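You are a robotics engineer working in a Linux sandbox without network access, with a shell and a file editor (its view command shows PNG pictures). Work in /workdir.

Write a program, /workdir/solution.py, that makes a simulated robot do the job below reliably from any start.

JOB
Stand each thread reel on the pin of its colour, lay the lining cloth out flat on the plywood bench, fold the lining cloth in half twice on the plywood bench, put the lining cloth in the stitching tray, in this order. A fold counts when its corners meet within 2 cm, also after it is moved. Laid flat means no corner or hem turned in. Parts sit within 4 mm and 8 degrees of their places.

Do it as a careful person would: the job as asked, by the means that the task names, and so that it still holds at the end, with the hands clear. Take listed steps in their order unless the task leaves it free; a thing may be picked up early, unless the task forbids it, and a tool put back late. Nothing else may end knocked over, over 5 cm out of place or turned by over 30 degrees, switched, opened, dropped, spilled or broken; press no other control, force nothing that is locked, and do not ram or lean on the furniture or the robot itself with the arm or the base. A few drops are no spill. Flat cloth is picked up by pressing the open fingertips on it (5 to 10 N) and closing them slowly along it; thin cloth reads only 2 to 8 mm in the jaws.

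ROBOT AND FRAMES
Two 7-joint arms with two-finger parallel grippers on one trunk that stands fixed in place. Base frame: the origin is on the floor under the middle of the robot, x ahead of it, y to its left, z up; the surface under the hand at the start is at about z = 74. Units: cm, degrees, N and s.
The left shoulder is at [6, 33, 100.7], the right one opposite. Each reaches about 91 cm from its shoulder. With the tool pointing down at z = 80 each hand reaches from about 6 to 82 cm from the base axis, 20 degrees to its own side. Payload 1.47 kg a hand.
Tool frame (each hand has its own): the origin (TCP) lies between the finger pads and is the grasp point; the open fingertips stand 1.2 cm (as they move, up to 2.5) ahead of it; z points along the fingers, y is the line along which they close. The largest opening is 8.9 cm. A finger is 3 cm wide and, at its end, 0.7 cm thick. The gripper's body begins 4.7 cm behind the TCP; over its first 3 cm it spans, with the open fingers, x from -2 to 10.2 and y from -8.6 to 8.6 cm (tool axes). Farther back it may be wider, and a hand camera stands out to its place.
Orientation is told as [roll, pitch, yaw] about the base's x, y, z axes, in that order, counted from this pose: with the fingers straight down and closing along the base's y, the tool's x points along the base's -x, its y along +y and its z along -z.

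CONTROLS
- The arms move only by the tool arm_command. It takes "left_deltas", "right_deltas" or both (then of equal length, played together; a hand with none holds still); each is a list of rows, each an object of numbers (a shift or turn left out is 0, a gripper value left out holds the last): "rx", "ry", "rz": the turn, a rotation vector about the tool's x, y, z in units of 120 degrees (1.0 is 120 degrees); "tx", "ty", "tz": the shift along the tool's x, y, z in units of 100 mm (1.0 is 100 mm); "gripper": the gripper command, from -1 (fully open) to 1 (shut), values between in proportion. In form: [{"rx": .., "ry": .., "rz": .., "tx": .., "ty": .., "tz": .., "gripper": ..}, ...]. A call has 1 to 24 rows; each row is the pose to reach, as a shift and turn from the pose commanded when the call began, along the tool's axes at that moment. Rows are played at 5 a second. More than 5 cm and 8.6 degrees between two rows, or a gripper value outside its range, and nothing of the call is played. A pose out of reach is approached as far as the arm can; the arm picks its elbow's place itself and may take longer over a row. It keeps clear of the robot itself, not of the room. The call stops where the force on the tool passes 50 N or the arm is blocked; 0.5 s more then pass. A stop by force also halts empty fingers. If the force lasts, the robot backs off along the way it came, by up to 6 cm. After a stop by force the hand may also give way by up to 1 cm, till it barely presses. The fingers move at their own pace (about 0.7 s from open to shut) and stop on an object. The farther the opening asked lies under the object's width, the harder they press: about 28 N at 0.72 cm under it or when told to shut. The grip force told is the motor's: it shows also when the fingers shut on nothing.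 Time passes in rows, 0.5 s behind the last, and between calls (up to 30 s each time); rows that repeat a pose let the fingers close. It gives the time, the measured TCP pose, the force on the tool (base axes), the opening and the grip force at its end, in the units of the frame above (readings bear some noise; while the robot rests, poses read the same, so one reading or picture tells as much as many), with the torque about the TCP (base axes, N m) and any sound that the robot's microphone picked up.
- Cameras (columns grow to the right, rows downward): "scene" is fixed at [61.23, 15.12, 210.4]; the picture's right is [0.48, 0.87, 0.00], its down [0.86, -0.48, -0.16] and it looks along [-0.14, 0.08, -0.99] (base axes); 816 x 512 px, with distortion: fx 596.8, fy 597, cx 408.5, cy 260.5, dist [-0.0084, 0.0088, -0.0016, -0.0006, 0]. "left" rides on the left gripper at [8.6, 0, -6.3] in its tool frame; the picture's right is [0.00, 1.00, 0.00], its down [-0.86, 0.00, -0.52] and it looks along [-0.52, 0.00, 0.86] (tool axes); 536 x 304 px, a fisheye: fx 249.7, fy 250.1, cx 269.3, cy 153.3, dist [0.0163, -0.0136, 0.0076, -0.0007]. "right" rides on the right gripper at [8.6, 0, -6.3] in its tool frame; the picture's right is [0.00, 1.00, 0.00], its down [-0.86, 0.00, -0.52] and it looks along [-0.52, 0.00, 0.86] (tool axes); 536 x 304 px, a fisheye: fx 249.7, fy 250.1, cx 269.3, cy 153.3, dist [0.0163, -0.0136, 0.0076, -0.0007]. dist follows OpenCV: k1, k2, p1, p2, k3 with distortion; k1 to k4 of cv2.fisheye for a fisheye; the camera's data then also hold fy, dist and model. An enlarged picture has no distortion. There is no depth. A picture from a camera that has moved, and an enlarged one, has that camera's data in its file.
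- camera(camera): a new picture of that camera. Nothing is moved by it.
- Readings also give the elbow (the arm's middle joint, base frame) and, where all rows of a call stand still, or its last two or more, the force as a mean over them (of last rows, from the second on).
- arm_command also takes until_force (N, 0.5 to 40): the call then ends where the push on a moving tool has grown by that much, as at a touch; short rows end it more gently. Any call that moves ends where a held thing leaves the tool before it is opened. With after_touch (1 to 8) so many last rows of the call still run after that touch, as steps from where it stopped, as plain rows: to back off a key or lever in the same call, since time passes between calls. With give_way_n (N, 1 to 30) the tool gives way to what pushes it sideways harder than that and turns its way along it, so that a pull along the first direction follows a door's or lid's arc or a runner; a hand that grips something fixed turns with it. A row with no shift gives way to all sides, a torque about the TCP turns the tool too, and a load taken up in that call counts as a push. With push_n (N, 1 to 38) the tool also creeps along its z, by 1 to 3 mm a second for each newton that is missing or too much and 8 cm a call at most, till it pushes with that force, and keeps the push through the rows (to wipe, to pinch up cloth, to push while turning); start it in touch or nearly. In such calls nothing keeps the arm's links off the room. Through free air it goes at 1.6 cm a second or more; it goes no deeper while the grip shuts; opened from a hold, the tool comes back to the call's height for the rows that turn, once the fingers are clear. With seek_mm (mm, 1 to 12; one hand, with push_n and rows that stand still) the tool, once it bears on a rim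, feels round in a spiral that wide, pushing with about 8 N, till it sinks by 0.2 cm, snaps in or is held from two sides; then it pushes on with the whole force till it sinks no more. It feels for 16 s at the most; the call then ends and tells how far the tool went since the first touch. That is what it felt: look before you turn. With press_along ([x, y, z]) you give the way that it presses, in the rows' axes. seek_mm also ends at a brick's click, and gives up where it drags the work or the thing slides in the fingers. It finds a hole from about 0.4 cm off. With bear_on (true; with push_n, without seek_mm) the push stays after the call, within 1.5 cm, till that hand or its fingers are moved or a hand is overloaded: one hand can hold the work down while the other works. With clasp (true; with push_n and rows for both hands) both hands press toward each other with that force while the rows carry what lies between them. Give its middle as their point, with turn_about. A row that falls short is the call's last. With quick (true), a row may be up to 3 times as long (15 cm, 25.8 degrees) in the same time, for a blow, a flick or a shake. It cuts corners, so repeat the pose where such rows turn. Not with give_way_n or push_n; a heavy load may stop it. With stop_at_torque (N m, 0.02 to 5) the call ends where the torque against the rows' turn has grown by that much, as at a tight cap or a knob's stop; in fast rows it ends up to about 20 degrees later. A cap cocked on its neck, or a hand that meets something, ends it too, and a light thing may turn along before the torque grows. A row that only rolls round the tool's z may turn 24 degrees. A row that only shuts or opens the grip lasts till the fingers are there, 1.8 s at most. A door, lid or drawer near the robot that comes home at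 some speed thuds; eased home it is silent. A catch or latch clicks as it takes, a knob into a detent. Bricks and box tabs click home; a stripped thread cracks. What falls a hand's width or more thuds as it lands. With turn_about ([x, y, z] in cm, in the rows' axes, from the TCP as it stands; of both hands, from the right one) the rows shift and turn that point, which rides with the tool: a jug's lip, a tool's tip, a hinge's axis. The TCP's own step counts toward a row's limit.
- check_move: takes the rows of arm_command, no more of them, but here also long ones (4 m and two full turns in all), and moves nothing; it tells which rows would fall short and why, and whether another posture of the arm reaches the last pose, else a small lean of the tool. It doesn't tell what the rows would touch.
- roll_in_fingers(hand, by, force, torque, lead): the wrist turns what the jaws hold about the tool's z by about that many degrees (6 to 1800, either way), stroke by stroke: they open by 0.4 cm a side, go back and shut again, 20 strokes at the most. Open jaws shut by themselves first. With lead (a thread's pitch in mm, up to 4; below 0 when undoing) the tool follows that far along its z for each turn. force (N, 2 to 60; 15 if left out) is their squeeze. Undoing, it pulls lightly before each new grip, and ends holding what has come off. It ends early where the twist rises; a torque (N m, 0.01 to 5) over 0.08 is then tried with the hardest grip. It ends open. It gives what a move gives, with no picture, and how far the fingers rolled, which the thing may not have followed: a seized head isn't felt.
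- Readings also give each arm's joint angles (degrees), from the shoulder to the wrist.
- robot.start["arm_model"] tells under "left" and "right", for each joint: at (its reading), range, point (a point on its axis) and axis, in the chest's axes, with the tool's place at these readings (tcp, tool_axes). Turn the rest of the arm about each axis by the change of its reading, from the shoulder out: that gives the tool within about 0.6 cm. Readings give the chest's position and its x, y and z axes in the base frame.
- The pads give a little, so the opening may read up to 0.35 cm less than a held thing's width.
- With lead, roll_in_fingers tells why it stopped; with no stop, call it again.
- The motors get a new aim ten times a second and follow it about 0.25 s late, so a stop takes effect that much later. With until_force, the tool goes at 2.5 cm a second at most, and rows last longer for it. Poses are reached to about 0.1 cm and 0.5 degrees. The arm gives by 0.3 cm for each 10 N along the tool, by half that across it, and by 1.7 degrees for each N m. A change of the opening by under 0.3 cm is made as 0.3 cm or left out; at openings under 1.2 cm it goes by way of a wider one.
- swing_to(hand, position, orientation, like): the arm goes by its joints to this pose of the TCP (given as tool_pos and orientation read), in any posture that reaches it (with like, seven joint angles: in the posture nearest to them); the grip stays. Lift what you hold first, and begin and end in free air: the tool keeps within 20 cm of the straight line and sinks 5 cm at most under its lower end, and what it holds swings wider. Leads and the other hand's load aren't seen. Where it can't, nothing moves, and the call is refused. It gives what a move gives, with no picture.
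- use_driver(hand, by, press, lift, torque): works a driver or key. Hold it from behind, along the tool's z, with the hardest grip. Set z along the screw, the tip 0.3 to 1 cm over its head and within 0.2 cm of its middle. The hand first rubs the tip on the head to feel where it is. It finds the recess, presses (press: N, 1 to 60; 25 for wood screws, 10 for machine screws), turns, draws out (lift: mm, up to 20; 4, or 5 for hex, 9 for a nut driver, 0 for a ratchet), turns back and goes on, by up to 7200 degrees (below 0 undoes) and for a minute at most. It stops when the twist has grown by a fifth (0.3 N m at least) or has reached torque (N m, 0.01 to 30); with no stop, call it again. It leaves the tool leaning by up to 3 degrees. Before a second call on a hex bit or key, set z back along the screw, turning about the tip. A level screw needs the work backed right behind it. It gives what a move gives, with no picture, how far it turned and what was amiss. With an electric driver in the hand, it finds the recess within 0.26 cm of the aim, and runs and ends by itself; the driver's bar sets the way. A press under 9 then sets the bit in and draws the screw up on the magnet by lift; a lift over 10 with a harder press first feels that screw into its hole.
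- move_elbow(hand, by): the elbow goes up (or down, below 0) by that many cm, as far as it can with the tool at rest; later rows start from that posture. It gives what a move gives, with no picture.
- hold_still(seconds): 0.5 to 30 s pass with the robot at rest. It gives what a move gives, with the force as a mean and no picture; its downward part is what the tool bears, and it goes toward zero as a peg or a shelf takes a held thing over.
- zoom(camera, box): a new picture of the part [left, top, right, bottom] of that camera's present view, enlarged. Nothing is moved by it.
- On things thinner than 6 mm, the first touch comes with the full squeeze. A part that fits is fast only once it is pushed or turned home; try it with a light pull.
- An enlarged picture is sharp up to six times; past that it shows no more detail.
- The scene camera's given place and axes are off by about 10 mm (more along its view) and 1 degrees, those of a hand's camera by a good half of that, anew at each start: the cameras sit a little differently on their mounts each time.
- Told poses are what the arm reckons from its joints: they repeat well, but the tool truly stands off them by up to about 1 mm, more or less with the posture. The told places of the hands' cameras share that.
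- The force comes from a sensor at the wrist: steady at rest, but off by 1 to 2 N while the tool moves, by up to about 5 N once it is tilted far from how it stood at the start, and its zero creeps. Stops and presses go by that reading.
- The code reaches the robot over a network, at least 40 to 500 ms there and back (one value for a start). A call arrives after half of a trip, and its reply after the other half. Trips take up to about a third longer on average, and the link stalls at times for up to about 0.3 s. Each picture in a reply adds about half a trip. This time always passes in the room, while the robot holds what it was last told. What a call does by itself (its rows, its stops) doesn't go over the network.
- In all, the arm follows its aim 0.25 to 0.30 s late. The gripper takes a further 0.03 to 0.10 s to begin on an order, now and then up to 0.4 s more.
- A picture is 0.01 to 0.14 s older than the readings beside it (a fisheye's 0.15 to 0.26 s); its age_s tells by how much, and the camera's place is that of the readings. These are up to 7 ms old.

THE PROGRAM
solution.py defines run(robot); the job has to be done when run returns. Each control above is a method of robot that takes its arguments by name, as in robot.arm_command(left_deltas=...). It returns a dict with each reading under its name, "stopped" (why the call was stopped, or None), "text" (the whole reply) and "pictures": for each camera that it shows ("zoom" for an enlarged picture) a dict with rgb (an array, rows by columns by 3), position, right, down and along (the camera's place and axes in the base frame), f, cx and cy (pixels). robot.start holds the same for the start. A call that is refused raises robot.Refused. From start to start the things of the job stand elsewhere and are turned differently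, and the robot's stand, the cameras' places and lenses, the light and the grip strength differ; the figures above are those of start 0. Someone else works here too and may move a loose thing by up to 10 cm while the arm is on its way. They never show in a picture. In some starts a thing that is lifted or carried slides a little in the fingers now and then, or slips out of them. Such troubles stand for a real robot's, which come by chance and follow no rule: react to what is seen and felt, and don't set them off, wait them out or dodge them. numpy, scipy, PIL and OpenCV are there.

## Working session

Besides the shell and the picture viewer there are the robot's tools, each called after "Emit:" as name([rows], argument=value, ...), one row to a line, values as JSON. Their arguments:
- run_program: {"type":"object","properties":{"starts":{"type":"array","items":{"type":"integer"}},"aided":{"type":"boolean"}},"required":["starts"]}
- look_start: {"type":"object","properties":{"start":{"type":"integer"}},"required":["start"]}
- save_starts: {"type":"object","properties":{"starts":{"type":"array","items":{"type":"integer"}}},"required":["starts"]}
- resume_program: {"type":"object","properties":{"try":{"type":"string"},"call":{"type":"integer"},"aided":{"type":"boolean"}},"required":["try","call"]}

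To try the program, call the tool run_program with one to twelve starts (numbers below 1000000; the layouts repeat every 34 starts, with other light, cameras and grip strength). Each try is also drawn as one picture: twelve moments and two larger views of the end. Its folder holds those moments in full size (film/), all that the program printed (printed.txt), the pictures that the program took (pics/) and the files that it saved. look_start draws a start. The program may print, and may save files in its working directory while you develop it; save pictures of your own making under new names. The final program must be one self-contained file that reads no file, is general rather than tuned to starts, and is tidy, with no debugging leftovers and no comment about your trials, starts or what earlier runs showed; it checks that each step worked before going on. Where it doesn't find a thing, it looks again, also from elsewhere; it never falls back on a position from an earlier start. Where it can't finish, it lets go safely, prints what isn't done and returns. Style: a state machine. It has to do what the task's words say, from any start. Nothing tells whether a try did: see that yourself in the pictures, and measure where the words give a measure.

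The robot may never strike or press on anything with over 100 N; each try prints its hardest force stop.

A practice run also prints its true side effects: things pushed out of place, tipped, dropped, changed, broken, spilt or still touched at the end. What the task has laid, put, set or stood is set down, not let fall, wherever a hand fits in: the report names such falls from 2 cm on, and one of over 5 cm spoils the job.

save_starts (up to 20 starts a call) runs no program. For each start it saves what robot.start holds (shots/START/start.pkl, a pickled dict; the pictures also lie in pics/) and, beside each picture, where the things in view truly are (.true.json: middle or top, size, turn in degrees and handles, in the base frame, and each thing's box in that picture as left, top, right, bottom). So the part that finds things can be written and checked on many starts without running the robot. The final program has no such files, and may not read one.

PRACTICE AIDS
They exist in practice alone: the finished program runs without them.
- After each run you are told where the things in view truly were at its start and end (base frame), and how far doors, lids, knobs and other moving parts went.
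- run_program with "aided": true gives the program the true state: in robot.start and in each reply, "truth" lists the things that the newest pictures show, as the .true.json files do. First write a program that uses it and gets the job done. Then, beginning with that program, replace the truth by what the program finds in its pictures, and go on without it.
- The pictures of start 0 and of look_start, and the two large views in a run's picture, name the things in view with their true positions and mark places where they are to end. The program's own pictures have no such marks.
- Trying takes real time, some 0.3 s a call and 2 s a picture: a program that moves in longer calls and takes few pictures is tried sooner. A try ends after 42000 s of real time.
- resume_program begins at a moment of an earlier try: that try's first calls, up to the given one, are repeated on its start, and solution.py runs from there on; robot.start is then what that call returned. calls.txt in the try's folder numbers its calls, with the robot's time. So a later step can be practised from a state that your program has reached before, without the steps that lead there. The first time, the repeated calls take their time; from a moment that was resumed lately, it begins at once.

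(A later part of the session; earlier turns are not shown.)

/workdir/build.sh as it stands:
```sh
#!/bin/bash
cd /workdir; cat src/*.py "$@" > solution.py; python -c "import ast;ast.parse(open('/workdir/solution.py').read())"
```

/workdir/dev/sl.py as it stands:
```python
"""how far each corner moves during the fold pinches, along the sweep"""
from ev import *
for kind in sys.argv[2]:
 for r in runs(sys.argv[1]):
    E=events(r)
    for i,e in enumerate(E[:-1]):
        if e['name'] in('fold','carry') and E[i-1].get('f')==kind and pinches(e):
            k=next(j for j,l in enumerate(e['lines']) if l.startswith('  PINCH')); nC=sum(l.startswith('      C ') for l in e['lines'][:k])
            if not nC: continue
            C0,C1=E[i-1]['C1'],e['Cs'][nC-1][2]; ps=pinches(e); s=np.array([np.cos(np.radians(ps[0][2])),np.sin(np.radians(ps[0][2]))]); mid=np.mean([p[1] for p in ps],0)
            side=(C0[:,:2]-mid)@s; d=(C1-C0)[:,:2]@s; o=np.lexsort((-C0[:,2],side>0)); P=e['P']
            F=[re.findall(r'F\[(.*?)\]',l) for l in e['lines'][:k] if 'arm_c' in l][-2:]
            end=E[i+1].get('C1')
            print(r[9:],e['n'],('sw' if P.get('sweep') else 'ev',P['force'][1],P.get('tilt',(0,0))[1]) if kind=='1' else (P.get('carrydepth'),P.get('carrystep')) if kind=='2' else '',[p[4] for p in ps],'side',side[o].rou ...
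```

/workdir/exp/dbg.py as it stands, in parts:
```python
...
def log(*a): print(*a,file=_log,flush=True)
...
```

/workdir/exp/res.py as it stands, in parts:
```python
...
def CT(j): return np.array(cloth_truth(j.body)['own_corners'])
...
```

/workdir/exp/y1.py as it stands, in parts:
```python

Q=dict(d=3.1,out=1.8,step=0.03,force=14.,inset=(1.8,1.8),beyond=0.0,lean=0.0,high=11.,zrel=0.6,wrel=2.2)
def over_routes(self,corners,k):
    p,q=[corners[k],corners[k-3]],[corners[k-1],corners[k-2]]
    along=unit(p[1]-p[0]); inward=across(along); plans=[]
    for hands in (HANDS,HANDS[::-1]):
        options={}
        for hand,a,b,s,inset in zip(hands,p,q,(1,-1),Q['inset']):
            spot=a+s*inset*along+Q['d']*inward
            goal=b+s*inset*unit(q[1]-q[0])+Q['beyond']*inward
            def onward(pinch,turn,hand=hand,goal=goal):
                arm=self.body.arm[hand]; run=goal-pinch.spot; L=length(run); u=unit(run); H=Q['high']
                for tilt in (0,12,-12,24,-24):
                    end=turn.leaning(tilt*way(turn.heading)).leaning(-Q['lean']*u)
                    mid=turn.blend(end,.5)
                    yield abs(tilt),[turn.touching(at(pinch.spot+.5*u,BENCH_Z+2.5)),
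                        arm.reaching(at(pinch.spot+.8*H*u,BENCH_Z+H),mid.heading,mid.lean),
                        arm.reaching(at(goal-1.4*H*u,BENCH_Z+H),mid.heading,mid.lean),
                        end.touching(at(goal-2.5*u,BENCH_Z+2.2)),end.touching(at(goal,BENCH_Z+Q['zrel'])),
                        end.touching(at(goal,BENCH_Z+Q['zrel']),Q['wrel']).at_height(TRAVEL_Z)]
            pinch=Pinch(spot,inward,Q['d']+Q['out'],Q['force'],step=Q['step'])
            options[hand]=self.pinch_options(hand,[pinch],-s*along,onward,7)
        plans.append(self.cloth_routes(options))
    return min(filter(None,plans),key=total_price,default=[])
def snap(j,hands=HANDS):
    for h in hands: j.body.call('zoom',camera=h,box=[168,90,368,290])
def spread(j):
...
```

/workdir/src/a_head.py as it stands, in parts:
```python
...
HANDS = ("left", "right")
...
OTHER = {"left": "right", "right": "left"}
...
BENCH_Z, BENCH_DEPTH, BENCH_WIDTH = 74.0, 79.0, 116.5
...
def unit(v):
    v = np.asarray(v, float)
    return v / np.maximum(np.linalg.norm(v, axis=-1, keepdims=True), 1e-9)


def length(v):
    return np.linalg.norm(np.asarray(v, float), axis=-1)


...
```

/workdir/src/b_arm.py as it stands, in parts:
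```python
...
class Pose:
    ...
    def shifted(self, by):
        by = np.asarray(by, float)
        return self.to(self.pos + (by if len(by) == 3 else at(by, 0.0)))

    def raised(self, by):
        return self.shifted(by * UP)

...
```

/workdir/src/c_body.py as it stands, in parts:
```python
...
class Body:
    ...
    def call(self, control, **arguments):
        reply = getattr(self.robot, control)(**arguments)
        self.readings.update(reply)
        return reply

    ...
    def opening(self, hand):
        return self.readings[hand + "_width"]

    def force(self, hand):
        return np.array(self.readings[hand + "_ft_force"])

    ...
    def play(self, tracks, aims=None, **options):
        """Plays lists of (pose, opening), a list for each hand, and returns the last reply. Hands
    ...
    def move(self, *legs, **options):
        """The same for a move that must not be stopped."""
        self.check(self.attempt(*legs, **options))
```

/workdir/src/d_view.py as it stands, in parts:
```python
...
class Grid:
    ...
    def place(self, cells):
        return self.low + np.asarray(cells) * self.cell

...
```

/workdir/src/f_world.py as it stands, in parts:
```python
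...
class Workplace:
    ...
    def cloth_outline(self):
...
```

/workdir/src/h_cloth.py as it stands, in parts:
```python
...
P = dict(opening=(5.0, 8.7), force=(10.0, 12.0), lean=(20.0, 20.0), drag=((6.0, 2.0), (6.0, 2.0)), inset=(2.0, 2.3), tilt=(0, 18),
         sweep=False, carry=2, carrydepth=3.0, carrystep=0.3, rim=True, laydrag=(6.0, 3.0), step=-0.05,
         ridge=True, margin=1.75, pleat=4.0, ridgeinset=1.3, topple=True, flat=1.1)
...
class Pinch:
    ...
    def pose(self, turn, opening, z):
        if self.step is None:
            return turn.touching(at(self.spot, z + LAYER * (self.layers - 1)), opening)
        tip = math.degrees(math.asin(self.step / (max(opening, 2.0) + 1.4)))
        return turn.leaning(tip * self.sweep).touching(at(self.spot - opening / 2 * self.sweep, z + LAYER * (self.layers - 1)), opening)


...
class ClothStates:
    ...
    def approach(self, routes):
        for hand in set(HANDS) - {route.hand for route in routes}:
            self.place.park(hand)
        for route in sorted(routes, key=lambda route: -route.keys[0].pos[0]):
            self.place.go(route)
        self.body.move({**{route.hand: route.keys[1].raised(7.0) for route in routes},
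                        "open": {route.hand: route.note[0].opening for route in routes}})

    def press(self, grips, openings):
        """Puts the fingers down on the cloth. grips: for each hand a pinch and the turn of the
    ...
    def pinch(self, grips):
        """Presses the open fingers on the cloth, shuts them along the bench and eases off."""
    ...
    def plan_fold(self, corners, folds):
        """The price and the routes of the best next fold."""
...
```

```bash
cd /workdir; cat > exp/y2.py <<'EOF'

Q=dict(force=10.,tilt=0,inset=2.0,stages=(6.5,4.5,2.5,1.2,0.))
def snap(j,hands=HANDS,box=(148,70,388,304)):
    for h in hands: j.body.call('zoom',camera=h,box=list(box))
def spread(j):
    c=CT(j); return max(length(a-b) for a in c for b in c)
def out(*a): log(*a); print(*a)
def experiment(name,j):
    body=j.body
    j.cloth=j.place.cloth_outline(); c=j.cloth.corners; C0=CT(j)
    P.update(tilt=(0,Q['tilt']),inset=(2.,Q['inset']),force=(10.,Q['force']))
    j.plan_carry=lambda *a:(0,[]); j.closed=[np.array([-1.,0.])]
    _,routes,closed=j.plan_fold(c,1)
    j.approach(routes); grips={r.hand:r.note for r in routes}
    oh=min(grips,key=lambda h:length(grips[h][0].spot-C0.mean(0)[:2]))
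    aims,heights=j.press(grips,{h:p.opening for h,(p,_) in grips.items()})
    last=8.7
    for o in Q['stages']:
        tracks={h:[(p.pose(t,w,heights[h] if w>.3 else BENCH_Z+.2),w) for w in [last,*np.linspace(last,o,5),o]] for h,(p,t) in grips.items()}
        body.play(tracks,aims); aims={h:t[-1][0] for h,t in tracks.items()}; last=o
        snap(j,[oh]); out(o,[(body.opening(h),body.force(h)[2]) for h in HANDS],(CT(j)-C0)[:,1].round(1))
    j.holding=grips
    body.move({r.hand:r.keys[1].raised(5.) for r in routes},speed=8.); snap(j,[oh])
    body.move({r.hand:r.keys[2] for r in routes},{'wait':.6},speed=12.); snap(j,[oh]); snap(j,[OTHER[oh]])
    out('hang',CT(j).tolist())
EOF
./build.sh exp/dbg.py exp/res.py exp/y2.py
```

```text
(no output)
```

Emit:
resume_program(try="016_start20", call=92, aided=true)

```text
start 20: the program ran to its end; ended at 292 s after 26 calls; force stops 0; side effects: lining is still touched; picture: runs/019_start20/film.png
truly, at the start (base frame, cm): stitching tray middle [53.5, -31.5, 76.7], turned -107.0 degrees; thread reel middle [48.2, 25.4, 76.8], turned 66.0 degrees; thread reel middle [65.4, 40.9, 76.8], turned 28.0 degrees; thread reel middle [46.1, 39.0, 77.7], turned -103.0 degrees; thread reel middle [52.1, 37.6, 77.7], turned -103.0 degrees; thread reel middle [55.7, 26.3, 76.8], turned 60.0 degrees; lining cloth middle [50.4, 6.6, 76.1], its own corners [[56.4, 12.8, 74.1], [61.0, 2.3, 74.1], [47.2, -4.9, 74.1], [38.3, 17.3, 74.1]], 28% lying open; plywood bench top [64.5, 0.7, 74.0], turned -90.0 degrees; stitching tray top [50.1, -30.4, 74.5], turned -107.0 degrees; reel board middle [46.1, 39.0, 74.4], turned -103.0 degrees
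truly, at the end (base frame, cm): stitching tray middle [53.5, -31.5, 76.7], turned -107.0 degrees; thread reel middle [57.8, 49.4, 76.8], turned 91.0 degrees; thread reel middle [65.4, 40.9, 76.8], turned 28.0 degrees; thread reel middle [46.1, 39.0, 77.7], turned -103.0 degrees; thread reel middle [52.1, 37.6, 77.7], turned -103.0 degrees; thread reel middle [51.7, 49.5, 76.8], turned 88.0 degrees; lining cloth middle [45.5, 9.9, 83.8], its own corners [[56.0, 11.6, 76.6], [55.6, 7.2, 76.8], [52.0, 4.9, 74.1], [56.5, 10.1, 75.8]], 7% lying open; plywood bench top [64.5, 0.7, 74.0], turned -90.0 degrees; stitching tray top [50.1, -30.4, 74.5], turned -107.0 degrees; reel board middle [46.1, 39.0, 74.4], turned -103.0 degrees
6.5 [(6.37, np.float64(9.3)), (6.32, np.float64(5.0))] [-1.3  1.4  1.  -1.1]
4.5 [(4.47, np.float64(7.6)), (4.45, np.float64(5.2))] [-1.9  2.2  1.7 -1.8]
2.5 [(2.44, np.float64(7.6)), (2.47, np.float64(6.0))] [-2.8  3.1  2.4 -2.5]
1.2 [(1.56, np.float64(8.5)), (1.17, np.float64(5.3))] [-3.3  3.9  2.5 -2.8]
0.0 [(1.43, np.float64(0.2)), (0.6, np.float64(1.0))] [-3.9  3.7  2.4 -3.4]
hang [[55.9, 11.8, 76.6], [55.6, 7.2, 76.8], [52.0, 4.9, 74.1], [56.5, 10.3, 75.8]]
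```

```bash
cd /workdir; python dev/mz.py
```

```text
8
```

View /workdir/tmp/a.png

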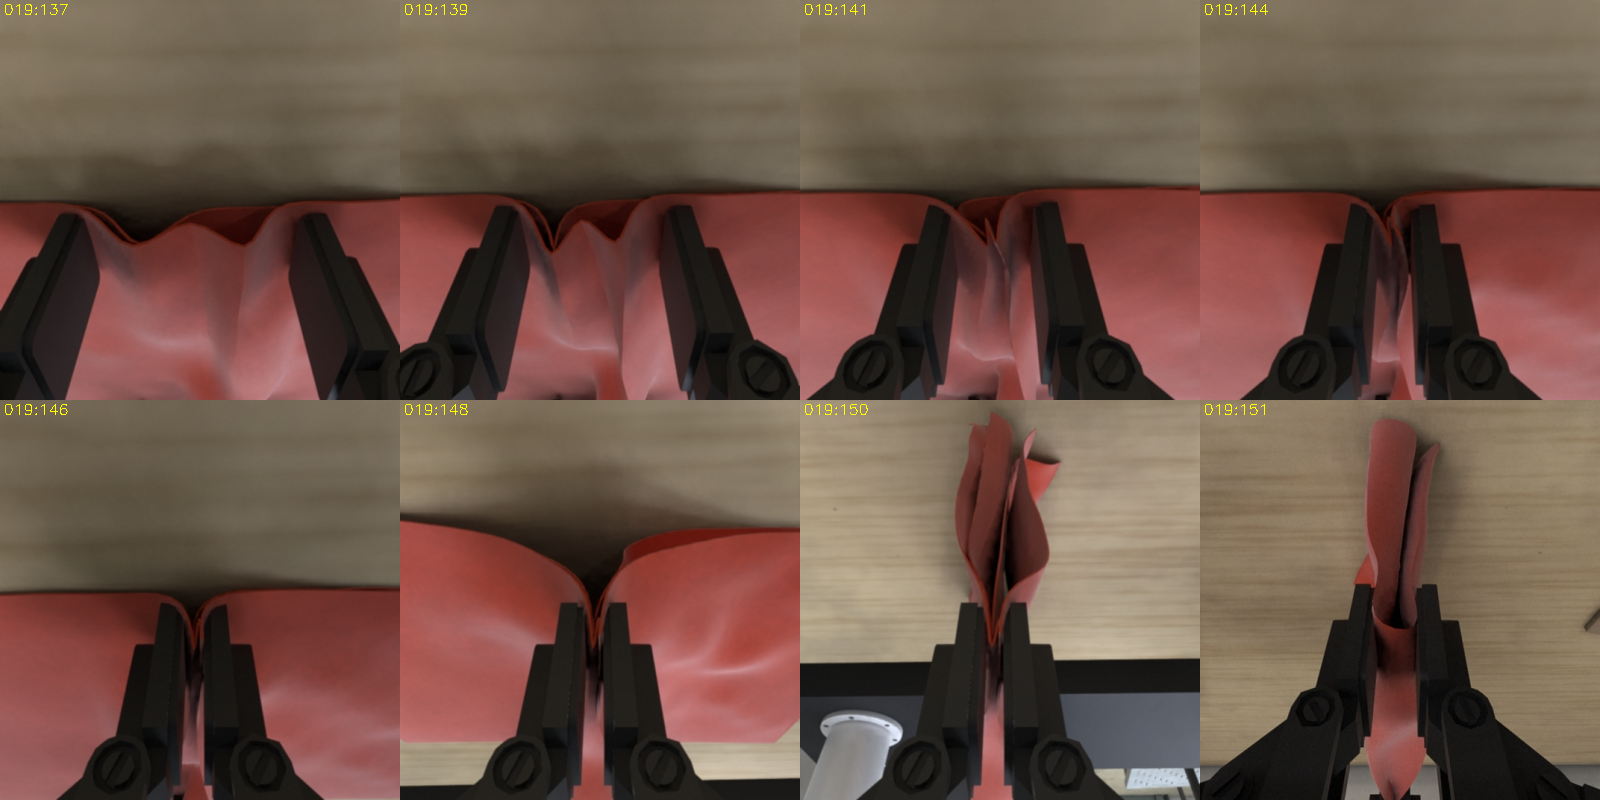

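```bash
cd /workdir; ls runs/*/trials.jsonl | head -30 | tr '\n' ' '; python - <<'EOF'
import json,glob,numpy as np
R=[dict(json.loads(l),f=f.split('/')[1]) for f in glob.glob('runs/*/trials.jsonl') for l in open(f)]
print(len(R))
for r in sorted(R,key=lambda r:(r['kind'],r['prelift'],r['opening'])):
    if r['kind'] in('first','cout','calong','cbis','out'): print(r['f'][:3],r['f'][9:],r['pic'],r['kind'],r['off'],'pre',r['prelift'],'o',round(r['opening'],1),'F',r['force'],'in',r['inset'],'rows',r['rows'],'w',r.get('wother'),r['w0'],r['w1'])
EOF
```

```text
runs/010_start1/trials.jsonl runs/010_start10/trials.jsonl runs/010_start13/trials.jsonl runs/010_start16/trials.jsonl runs/010_start17/trials.jsonl runs/010_start20/trials.jsonl runs/010_start22/trials.jsonl runs/010_start3/trials.jsonl runs/010_start4/trials.jsonl runs/010_start5/trials.jsonl runs/010_start6/trials.jsonl runs/010_start8/trials.jsonl runs/015_start1/trials.jsonl runs/015_start10/trials.jsonl runs/015_start13/trials.jsonl runs/015_start16/trials.jsonl runs/015_start17/trials.jsonl runs/015_start2/trials.jsonl runs/015_start20/trials.jsonl runs/015_start22/trials.jsonl runs/015_start3/trials.jsonl runs/015_start4/trials.jsonl runs/015_start8/trials.jsonl runs/015_start9/trials.jsonl 290Traceback (most recent call last):
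  File "<stdin>", line 4, in <module>
  File "<stdin>", line 4, in <lambda>
KeyError: 'kind'
```

```bash
cd /workdir; cat > exp/y3.py <<'EOF'

Q=dict(force=6.,inset=2.0,first=5.2,second=6.5,heights=(4.,8.),pitch=0.)
def snap(j,hands=HANDS,box=(148,70,388,304)):
    for h in hands: j.body.call('zoom',camera=h,box=list(box))
def out(*a): log(*a); print(*a)
def experiment(name,j):
    body=j.body
    j.cloth=j.place.cloth_outline(); c=j.cloth.corners; C0=CT(j)
    P.update(tilt=(0,0),inset=(2.,Q['inset']),force=(10.,Q['force']),opening=(5.,Q['first']))
    j.plan_carry=lambda *a:(0,[]); j.closed=[np.array([-1.,0.])]
    _,routes,closed=j.plan_fold(c,1)
    j.approach(routes); grips={r.hand:r.note for r in routes}
    oh=min(grips,key=lambda h:length(grips[h][0].spot-C0.mean(0)[:2])); ch=OTHER[oh]
    grips[ch]=(replace(grips[ch][0],force=10.),grips[ch][1])
    j.pinch({ch:grips[ch]}); out('closed w',body.opening(ch),(CT(j)-C0)[:,1].round(1))
    p,t=grips[oh]; p=replace(p,opening=Q['second']); u=unit(p.spot-grips[ch][0].spot); base=body.pose(ch)
    body.move({oh:p.pose(t,8.,BENCH_Z+4.),'open':{oh:8.}},speed=10.); snap(j,[oh],(118,0,418,304))
    for h in Q['heights']:
        body.move({ch:base.raised(h).shifted((19.5-math.sqrt(19.5**2-h*h))*u),'wait':.2},speed=8.); snap(j,[oh],(118,0,418,304)); out(h,(CT(j)-C0)[:,:2].round(1).tolist())
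    aims,heights=j.press({oh:(p,t)},{oh:p.opening}); snap(j,[oh])
    last=p.opening
    for o in (3.,0.):
        tracks={oh:[(p.pose(t,w,heights[oh] if w>.3 else BENCH_Z+.2),w) for w in [last,*np.linspace(last,o,6),o]]}
        body.play(tracks,aims); aims={h:t_[-1][0] for h,t_ in tracks.items()}; last=o
        snap(j,[oh]); out(o,body.opening(oh),(CT(j)-C0)[:,1].round(1))
    j.holding=grips
    body.move({oh:body.pose(oh).raised(Q['heights'][-1]),ch:base.raised(Q['heights'][-1])},{r.hand:r.keys[2] for r in routes},{'wait':.6},speed=12.); snap(j,[oh,ch])
    out('hang',CT(j).tolist())
EOF
./build.sh exp/dbg.py exp/res.py exp/y3.py
```

```text
(no output)
```

Emit:
resume_program(try="016_start20", call=92, aided=true)

```text
start 20: the program ran to its end; ended at 293 s after 27 calls; force stops 0; side effects: lining is still touched; picture: runs/020_start20/film.png
truly, at the start (base frame, cm): stitching tray middle [53.5, -31.5, 76.7], turned -107.0 degrees; thread reel middle [48.2, 25.4, 76.8], turned 66.0 degrees; thread reel middle [65.4, 40.9, 76.8], turned 28.0 degrees; thread reel middle [46.1, 39.0, 77.7], turned -103.0 degrees; thread reel middle [52.1, 37.6, 77.7], turned -103.0 degrees; thread reel middle [55.7, 26.3, 76.8], turned 60.0 degrees; lining cloth middle [50.4, 6.6, 76.1], its own corners [[56.4, 12.8, 74.1], [61.0, 2.3, 74.1], [47.2, -4.9, 74.1], [38.3, 17.3, 74.1]], 28% lying open; plywood bench top [64.5, 0.7, 74.0], turned -90.0 degrees; stitching tray top [50.1, -30.4, 74.5], turned -107.0 degrees; reel board middle [46.1, 39.0, 74.4], turned -103.0 degrees
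truly, at the end (base frame, cm): stitching tray middle [53.5, -31.5, 76.7], turned -107.0 degrees; thread reel middle [57.8, 49.4, 76.8], turned 91.0 degrees; thread reel middle [65.4, 40.9, 76.8], turned 28.0 degrees; thread reel middle [46.1, 39.0, 77.7], turned -103.0 degrees; thread reel middle [52.1, 37.6, 77.7], turned -103.0 degrees; thread reel middle [51.7, 49.5, 76.8], turned 88.0 degrees; lining cloth middle [43.8, 10.1, 84.1], its own corners [[55.0, 11.6, 77.1], [55.3, 9.6, 78.4], [50.6, 3.3, 74.1], [47.4, 13.5, 74.1]], 11% lying open; plywood bench top [64.5, 0.7, 74.0], turned -90.0 degrees; stitching tray top [50.1, -30.4, 74.5], turned -107.0 degrees; reel board middle [46.1, 39.0, 74.4], turned -103.0 degrees
closed w 0.31 [-0.1  0.4  0.3  0. ]
4.0 [[-2.0, -0.5], [-2.3, 0.8], [-2.2, 0.7], [-1.8, -0.3]]
8.0 [[-3.3, -0.8], [-3.4, 1.5], [-3.5, 1.4], [-3.0, -0.6]]
3.0 2.83 [-2.2  3.4  3.3 -1.1]
0.0 1.4 [-2.8  4.   3.8 -1.5]
hang [[55.0, 11.5, 77.1], [55.3, 9.6, 78.4], [50.6, 3.3, 74.1], [47.4, 13.5, 74.1]]
```

```bash
cd /workdir; python dev/mz.py
```

```text
8
```

View /workdir/tmp/a.png

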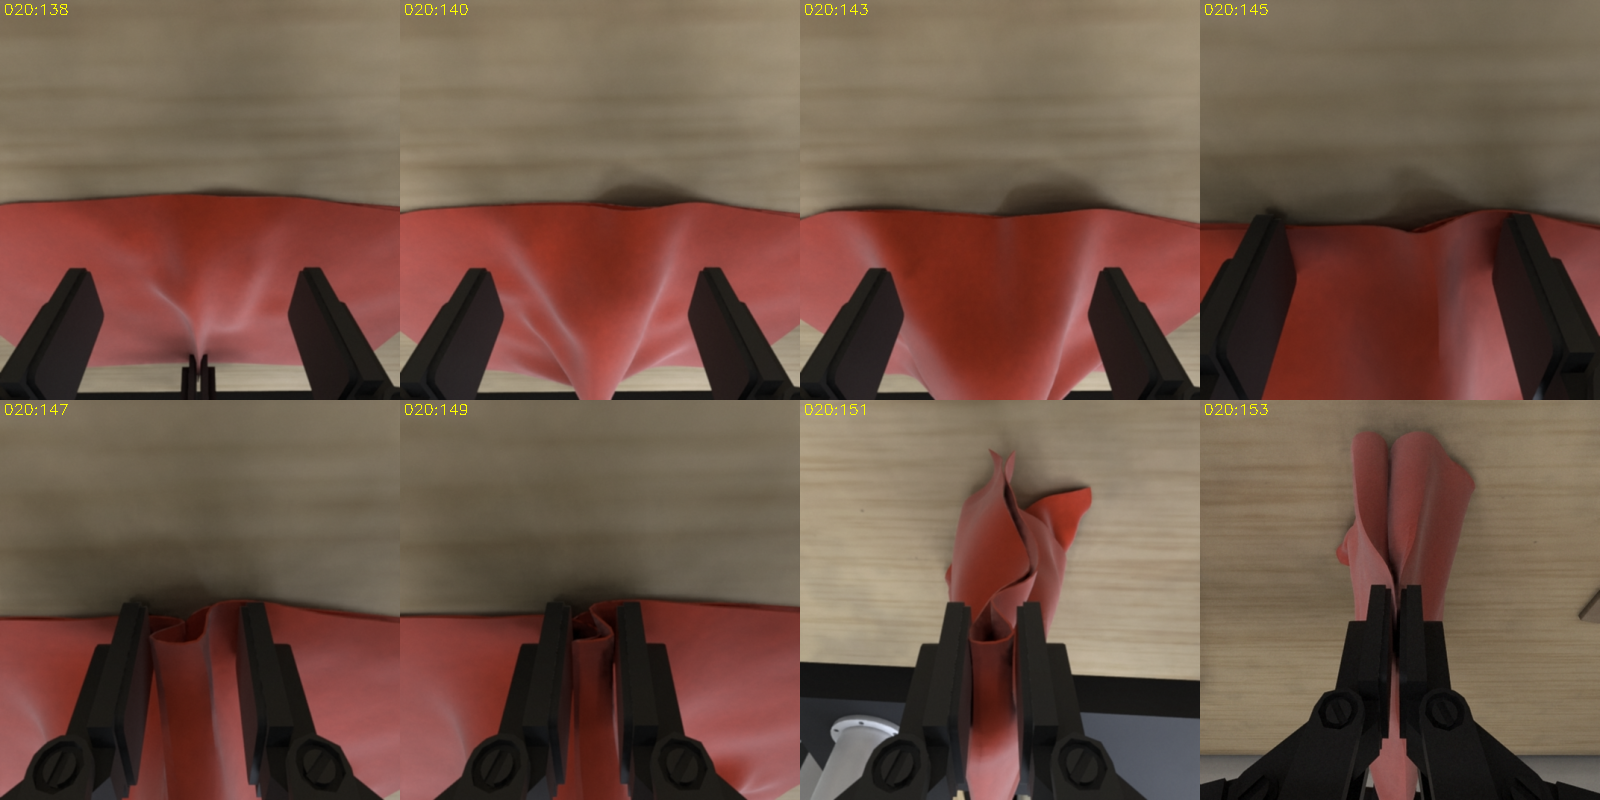

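```bash
cd /workdir; sed -i 's/^Q=dict(d=3.1,out=1.8,step=0.03,force=14./Q=dict(d=4.4,out=1.5,step=0.05,force=12./; s/box=\[168,90,368,290\]/box=[148,70,388,304]/' exp/y1.py; ./build.sh exp/dbg.py exp/res.py exp/y1.py
```

```text
(no output)
```

Emit:
resume_program(try="016_start20", call=92, aided=true)

```text
start 20: the program ran to its end; ended at 293 s after 26 calls; force stops 0; side effects: none; picture: runs/021_start20/film.png
truly, at the start (base frame, cm): stitching tray middle [53.5, -31.5, 76.7], turned -107.0 degrees; thread reel middle [48.2, 25.4, 76.8], turned 66.0 degrees; thread reel middle [65.4, 40.9, 76.8], turned 28.0 degrees; thread reel middle [46.1, 39.0, 77.7], turned -103.0 degrees; thread reel middle [52.1, 37.6, 77.7], turned -103.0 degrees; thread reel middle [55.7, 26.3, 76.8], turned 60.0 degrees; lining cloth middle [50.4, 6.6, 76.1], its own corners [[56.4, 12.8, 74.1], [61.0, 2.3, 74.1], [47.2, -4.9, 74.1], [38.3, 17.3, 74.1]], 28% lying open; plywood bench top [64.5, 0.7, 74.0], turned -90.0 degrees; stitching tray top [50.1, -30.4, 74.5], turned -107.0 degrees; reel board middle [46.1, 39.0, 74.4], turned -103.0 degrees
truly, at the end (base frame, cm): stitching tray middle [53.5, -31.5, 76.7], turned -107.0 degrees; thread reel middle [57.8, 49.4, 76.8], turned 91.0 degrees; thread reel middle [65.4, 40.9, 76.8], turned 28.0 degrees; thread reel middle [46.1, 39.0, 77.7], turned -103.0 degrees; thread reel middle [52.1, 37.6, 77.7], turned -103.0 degrees; thread reel middle [51.7, 49.5, 76.8], turned 88.0 degrees; lining cloth middle [44.5, -1.2, 74.4], its own corners [[55.0, -12.8, 75.0], [55.3, -9.6, 74.5], [55.6, -9.9, 74.1], [41.6, 7.3, 77.5]], 27% lying open; plywood bench top [64.5, 0.7, 74.0], turned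 -90.0 degrees; stitching tray top [50.1, -30.4, 74.5], turned -107.0 degrees; reel board middle [46.1, 39.0, 74.4], turned -103.0 degrees
RESULT spread 24.3 area 428 sides [20.93 20.22 22.13 19.2 ] uneven 1.1 [[55.0, -12.8, 75.0], [55.3, -9.6, 74.5], [55.6, -9.9, 74.1], [41.6, 7.3, 77.5]]
```

```bash
cd /workdir; python dev/mz.py; d=$(ls -d runs/* | tail -1); grep -E "PINCH|  C " $d/log.txt | cut -c1-150
```

```text
8
      C 55.8,28.6,74.6 55.4,-8.8,74.8 55.5,-9.4,74.1 55.9,28.3,74.1 0.51 75.0
      C 55.8,28.5,74.5 55.4,-8.8,74.8 55.5,-9.4,74.1 55.9,28.3,74.1 0.51 74.9
      C 55.7,24.4,74.7 55.5,-8.4,74.8 55.7,-9.1,74.1 55.0,26.2,74.3 0.48 76.0
  PINCH right spot [36.25 24.43] in -90 layers 1 ridge False open 5.9 F 12.0 h180 lean [ 7. -0.] -> w 0.23
  PINCH left spot [54.43 24.31] in -90 layers 1 ridge False open 5.9 F 12.0 h-0 lean [-7.  0.] -> w 0.23
      C 55.3,-9.1,75.0 55.4,-9.6,74.3 55.6,-9.9,74.1 41.6,7.3,77.4 0.23 77.4
      C 55.0,-12.8,75.0 55.3,-9.6,74.5 55.6,-9.9,74.1 41.6,7.3,77.5 0.27 77.5
      C 55.0,-12.8,75.0 55.3,-9.6,74.5 55.6,-9.9,74.1 41.6,7.3,77.5 0.27 77.5
```

View /workdir/tmp/a.png

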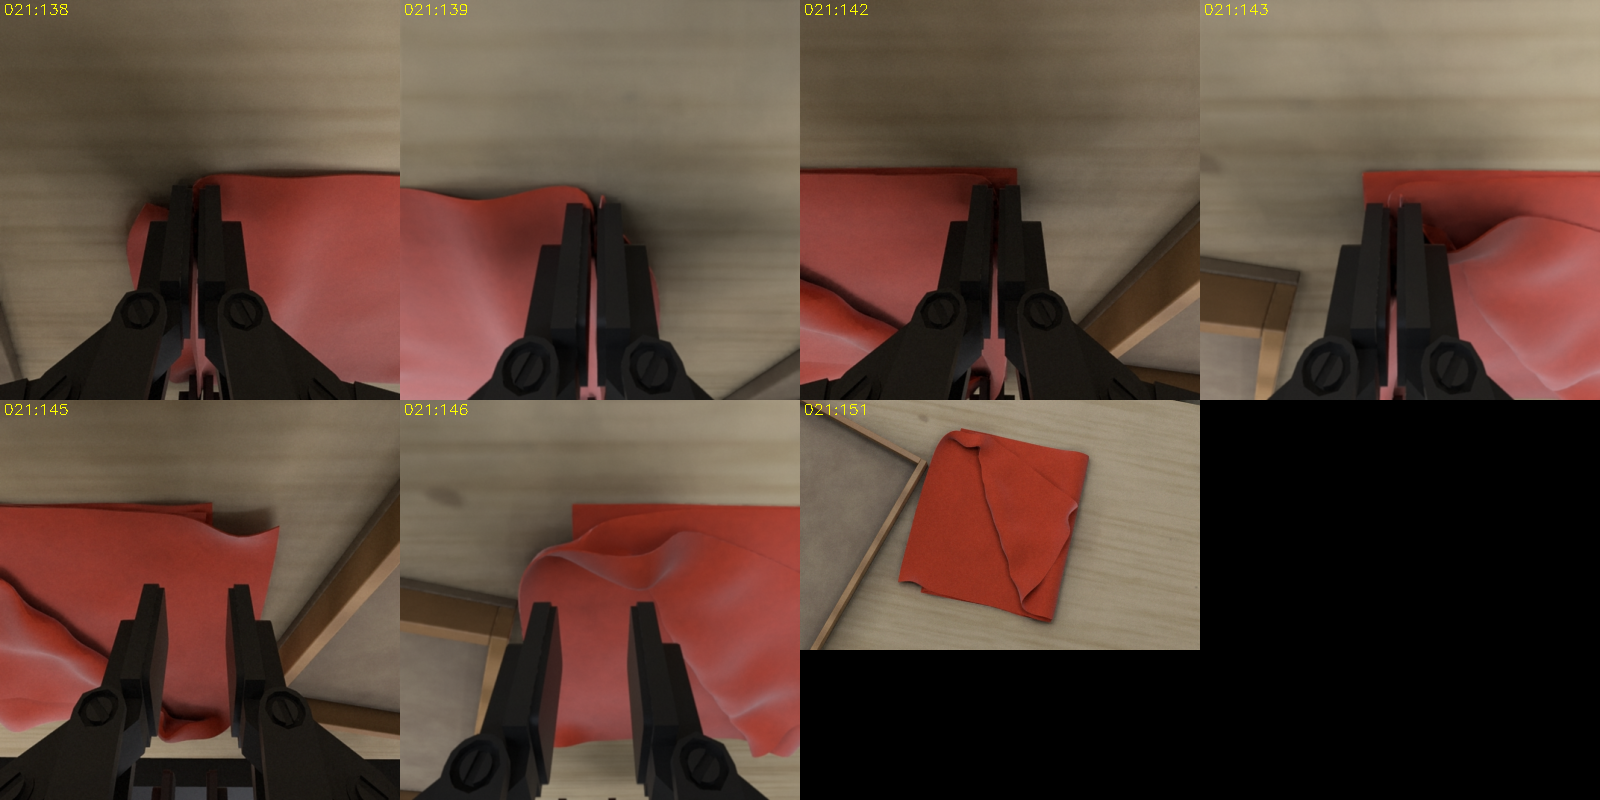

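```bash
cd /workdir; sed -i 's/^Q=dict(d=4.4,out=1.5,step=0.05,force=12.,inset=(1.8,1.8),beyond=0.0/Q=dict(d=4.4,out=1.5,step=0.17,force=20.,inset=(2.2,2.2),beyond=-3.7/; s/-s\*along,onward,7)/-s*along,onward,0)/' exp/y1.py; ./build.sh exp/dbg.py exp/res.py exp/y1.py
```

```text
(no output)
```

Emit:
resume_program(try="016_start20", call=92, aided=true)

```text
start 20: the program ran to its end; ended at 292 s after 25 calls; force stops 0; side effects: none; picture: runs/022_start20/film.png
truly, at the start (base frame, cm): stitching tray middle [53.5, -31.5, 76.7], turned -107.0 degrees; thread reel middle [48.2, 25.4, 76.8], turned 66.0 degrees; thread reel middle [65.4, 40.9, 76.8], turned 28.0 degrees; thread reel middle [46.1, 39.0, 77.7], turned -103.0 degrees; thread reel middle [52.1, 37.6, 77.7], turned -103.0 degrees; thread reel middle [55.7, 26.3, 76.8], turned 60.0 degrees; lining cloth middle [50.4, 6.6, 76.1], its own corners [[56.4, 12.8, 74.1], [61.0, 2.3, 74.1], [47.2, -4.9, 74.1], [38.3, 17.3, 74.1]], 28% lying open; plywood bench top [64.5, 0.7, 74.0], turned -90.0 degrees; stitching tray top [50.1, -30.4, 74.5], turned -107.0 degrees; reel board middle [46.1, 39.0, 74.4], turned -103.0 degrees
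truly, at the end (base frame, cm): stitching tray middle [53.5, -31.5, 76.7], turned -107.0 degrees; thread reel middle [57.8, 49.4, 76.8], turned 91.0 degrees; thread reel middle [65.4, 40.9, 76.8], turned 28.0 degrees; thread reel middle [46.1, 39.0, 77.7], turned -103.0 degrees; thread reel middle [52.1, 37.6, 77.7], turned -103.0 degrees; thread reel middle [51.7, 49.5, 76.8], turned 88.0 degrees; lining cloth middle [45.5, 20.0, 74.3], its own corners [[56.1, 28.4, 74.2], [55.5, 29.2, 74.2], [56.0, 28.1, 75.7], [56.3, 28.1, 74.1]], 26% lying open; plywood bench top [64.5, 0.7, 74.0], turned -90.0 degrees; stitching tray top [50.1, -30.4, 74.5], turned -107.0 degrees; reel board middle [46.1, 39.0, 74.4], turned -103.0 degrees
RESULT spread 1.9 area 415 sides [21.82 18.74 21.97 18.84] uneven 0.8 [[56.1, 28.4, 74.2], [55.5, 29.2, 74.2], [56.0, 28.1, 75.7], [56.3, 28.1, 74.1]]
```

```bash
cd /workdir; python dev/mz.py; d=$(ls -d runs/* | tail -1); grep -E "PINCH|  C " $d/log.txt | cut -c1-150
```

```text
8
      C 55.8,28.6,74.6 55.4,-8.8,74.8 55.5,-9.4,74.1 55.9,28.3,74.1 0.51 75.0
      C 55.8,28.6,74.6 55.4,-8.8,74.8 55.5,-9.4,74.1 55.9,28.3,74.1 0.51 75.0
      C 56.1,27.9,74.6 54.8,-5.0,78.0 55.5,-4.9,74.2 56.3,27.6,74.2 0.46 78.0
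  PINCH right spot [36.5  -4.15] in 88 layers 1 ridge False open 5.9 F 20.0 h178 lean [16. -1.] -> w 0.57
  PINCH left spot [53.59 -4.8 ] in 88 layers 1 ridge False open 5.9 F 20.0 h-2 lean [ 0. -0.] -> w 0.23
      C 56.0,28.2,74.8 55.3,24.9,78.6 55.9,24.7,74.8 56.3,28.0,74.2 0.26 78.6
      C 56.1,28.4,74.2 55.5,29.2,74.2 56.0,28.1,75.7 56.3,28.1,74.1 0.26 76.2
      C 56.1,28.4,74.2 55.5,29.2,74.2 56.0,28.1,75.7 56.3,28.1,74.1 0.26 76.2
```

View /workdir/tmp/a.png

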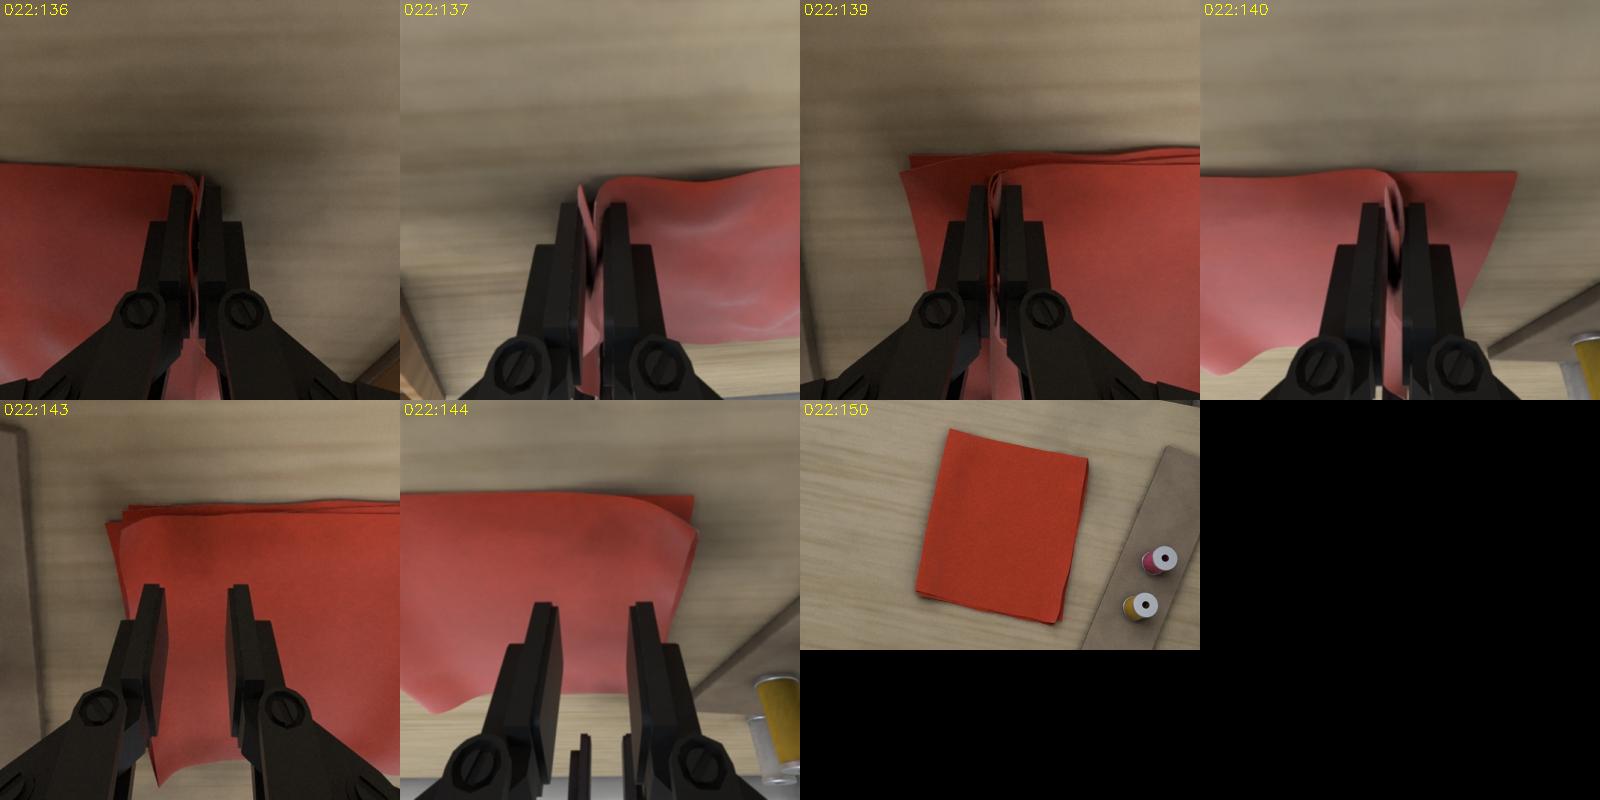

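```bash
cd /workdir/dev; python sl.py 016 2 | cut -c1-200; grep -v "^        " ../runs/022_start20/log.txt | grep "#" | cut -c1-250 | tail -16; tail -30 ../runs/022_start20/calls.txt | cut -c1-100
```

```text
1 258 (3.5, 0.3) [0.3] side [14.2 14.3 11.  14.3] z [1.4 0.8 0.1 0.1] moved [0.1 0.  0.2 0.2] Fz [[0.6], [1.8]]
2 299 (2.5, 0.5) [0.18] side [15.4 17.8 13.9 12.5] z [1.  0.1 0.1 0. ] moved [0.6 0.9 0.6 0.7] Fz [[3.0], [0.5]]
2 397 (2.5, 0.5) [0.33] side [15.8 15.4 17.2 14.9] z [1.  0.9 0.4 0.1] moved [-0.3 -0.2 -0.2  0.1] Fz [[0.8], [9.8]]
3 321 (2.5, 0.5) [0.29] side [15.6 16.7 15.1  9.8] z [0.6 0.1 0.1 0.1] moved [0.2 0.2 0.2 0.2] Fz [[0.5], [0.8]]
4 162 (3.5, 0.3) [1.31] side [14.7 16.1 13.4 13.3] z [0.8 0.1 0.1 0.1] moved [0.3 0.4 0.4 0.4] Fz [[1.9], [3.2]]
4 429 (3.5, 0.5) [0.32, 0.19] side [15.  16.5 12.1 13.4] z [1.  0.7 0.7 0.5] moved [1.3 1.4 1.5 1.2] Fz [[0.3, 3.0], [0.8, 0.9]]
9 230 (3.5, 0.3) [0.55, 0.48] side [13.  16.3 13.9 10.4] z [0.2 0.1 0.1 0.1] moved [1.1 1.  1.1 1.1] Fz [[0.6, 0.9], [0.6, 0.8]]
9 383 (3.5, 0.3) [0.2] side [16.3 17.  12.2 16.4] z [1.1 0.4 0.1 0.1] moved [0.  0.9 1.1 0.1] Fz [[0.7], [0.2]]
10 127 (2.5, 0.3) [0.19] side [17.1 15.2 14.8 15.3] z [1.  0.4 0.1 0.1] moved [0.9 1.1 1.1 1.1] Fz [[0.7], [0.0]]
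13 104 (3.5, 0.3) [0.2, 0.33] side [14.3 14.5 13.1 15. ] z [1.5 1.  0.1 0.1] moved [0.7 1.3 1.7 1.2] Fz [[0.3, 1.3], [0.2, 0.7]]
13 257 (2.5, 0.5) [0.2] side [15.3 15.  16.5 17.9] z [0.4 0.1 0.1 0.1] moved [ 0.8  0.8 -0.5  0.6] Fz [[2.3], [-0.3]]
16 239 (2.5, 0.3) [0.19] side [14.8 16.9 14.4 14.5] z [1.8 1.6 0.2 0.1] moved [ 0.2 -0.1  0.7  0.6] Fz [[1.6], [1.8]]
16 383 (2.5, 0.3) [0.19] side [16.2 18.1 17.4 12.8] z [1.3 1.3 0.4 0.1] moved [0.1 0.5 0.5 0.4] Fz [[1.0], [-0.2]]
17 348 (2.5, 0.3) [0.44, 1.37] side [16.1 16.5 16.2 14. ] z [0.4 0.3 0.2 0.1] moved [-0.2 -0.2 -0.2 -0.2] Fz [[1.4, 1.7], [1.6, 1.8]]
20 106 (2.5, 0.5) [0.21] side [16.1 15.4 15.2 18.3] z [0.7 0.2 0.1 0.1] moved [0.7 0.6 0.5 0.6] Fz [[1.2], [0.3]]
22 450 (2.5, 0.3) [0.2] side [14.1 15.2 17.4 17.1] z [0.1 0.1 0.1 0.1] moved [0.8 0.7 0.8 0.9] Fz [[3.2], [1.7]]
  #6 [262.3s real 15 cpu 3] arm_c  L [53.49 -7.79 76.27] h-2 l[0. 1.] w5.93 F[ 0.5 -0.5  2.3] T[0.12 0.03 0.03] R [35.73 -7.08 76.56] h178 l[16.  1.] w5.93 F[0.  0.1 0.7] T[ 0.02  0.01 -0.03]
  #7 [266.9s real 42 cpu 3] arm_c  L [53.59 -4.93 76.66] h-2 l[-0.  3.] w0.23 F[-0.9 -0.6  2.5] T[0.1  0.03 0.01] R [35.75 -4.29 76.96] h178 l[16.  2.] w0.57 F[ 0.  -0.3  0.2] T[-0.01 -0.01 -0.03]
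  #8 zoom left
  #9 zoom right
  #10 [273.7s real 84 cpu 3] arm_c  L [54.04 24.97 77.26] h-2 l[ 0. -0.] w0.31 F[ 0.  -1.7  4.7] T[-0.05  0.09  0.03] R [35.94 25.16 77.49] h178 l[16. -0.] w0.47 F[0.  0.1 1.9] T[ 0.04 -0.05 -0.03]
  #11 zoom left
  #12 zoom right
  #13 [278.6s real 111 cpu 3] arm_c  L [53.78 25.06 80.73] h-2 l[ 0. -0.] w2.21 F[-0.1 -0.4  0. ] T[0.06 0.02 0.02] R [35.83 25.15 81.25] h178 l[16. -1.] w2.16 F[-0.2  0.1  0.1] T[ 0.02 -0.01 -0.03]
  #14 zoom left
  #15 zoom right
  #16 [282.3s real 115 cpu 3] arm_c  L [54.05 25.04 90.93] h-2 l[-0.  0.] w2.21 F[ 0.2 -0.5  0.3] T[ 0.08 -0.01  0.02] R [35.86 25.17 90.98] h178 l[16. -1.] w2.16 F[-0.2 -0.1  0.2] T[ 0.01 -0.03 -0.02]
  #17 [284.3s real 117 cpu 3] swing  L [31.98 48.02 94.99] h15 l[ 0. -0.] w2.21 F[0.1 0.3 0.4] T[-0.04 -0.01  0.01] dq 44 off 1.1
  #18 [287.4s real 119 cpu 3] swing  R [ 54.66 -32.62 101.07] h67 l[  2. -12.] w2.16 F[-0.2  0.4 -0.1] T[-0.05 -0.06 -0.03] dq 55 off 3.7
  #19 [290.6s real 121 cpu 3] swing  R [ 21.02 -58.96 101.02] h-45 l[0. 0.] w2.16 F[-0.1  0.1  0. ] T[-0.02  0.04 -0.02] dq 60 off 2.0
  #20 camera scene
  #21 zoom scene
88 235.6 s arm_command
89 239.0 s swing_to
90 242.6 s swing_to
91 243.0 s camera
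92 243.8 s zoom
93 245.4 s hold_still
94 245.9 s camera
95 246.5 s camera
96 247.2 s camera
97 248.3 s camera
98 249.1 s zoom
99 254.6 s swing_to
100 257.9 s swing_to
101 260.1 s arm_command
102 262.3 s arm_command
103 266.9 s arm_command
104 267.3 s zoom
105 267.9 s zoom
106 273.7 s arm_command
107 274.1 s zoom
108 274.8 s zoom
109 278.6 s arm_command
110 279.1 s zoom
111 279.7 s zoom
112 282.3 s arm_command
113 284.3 s swing_to
114 287.4 s swing_to
115 290.6 s swing_to
116 291.1 s camera
117 291.8 s zoom
```

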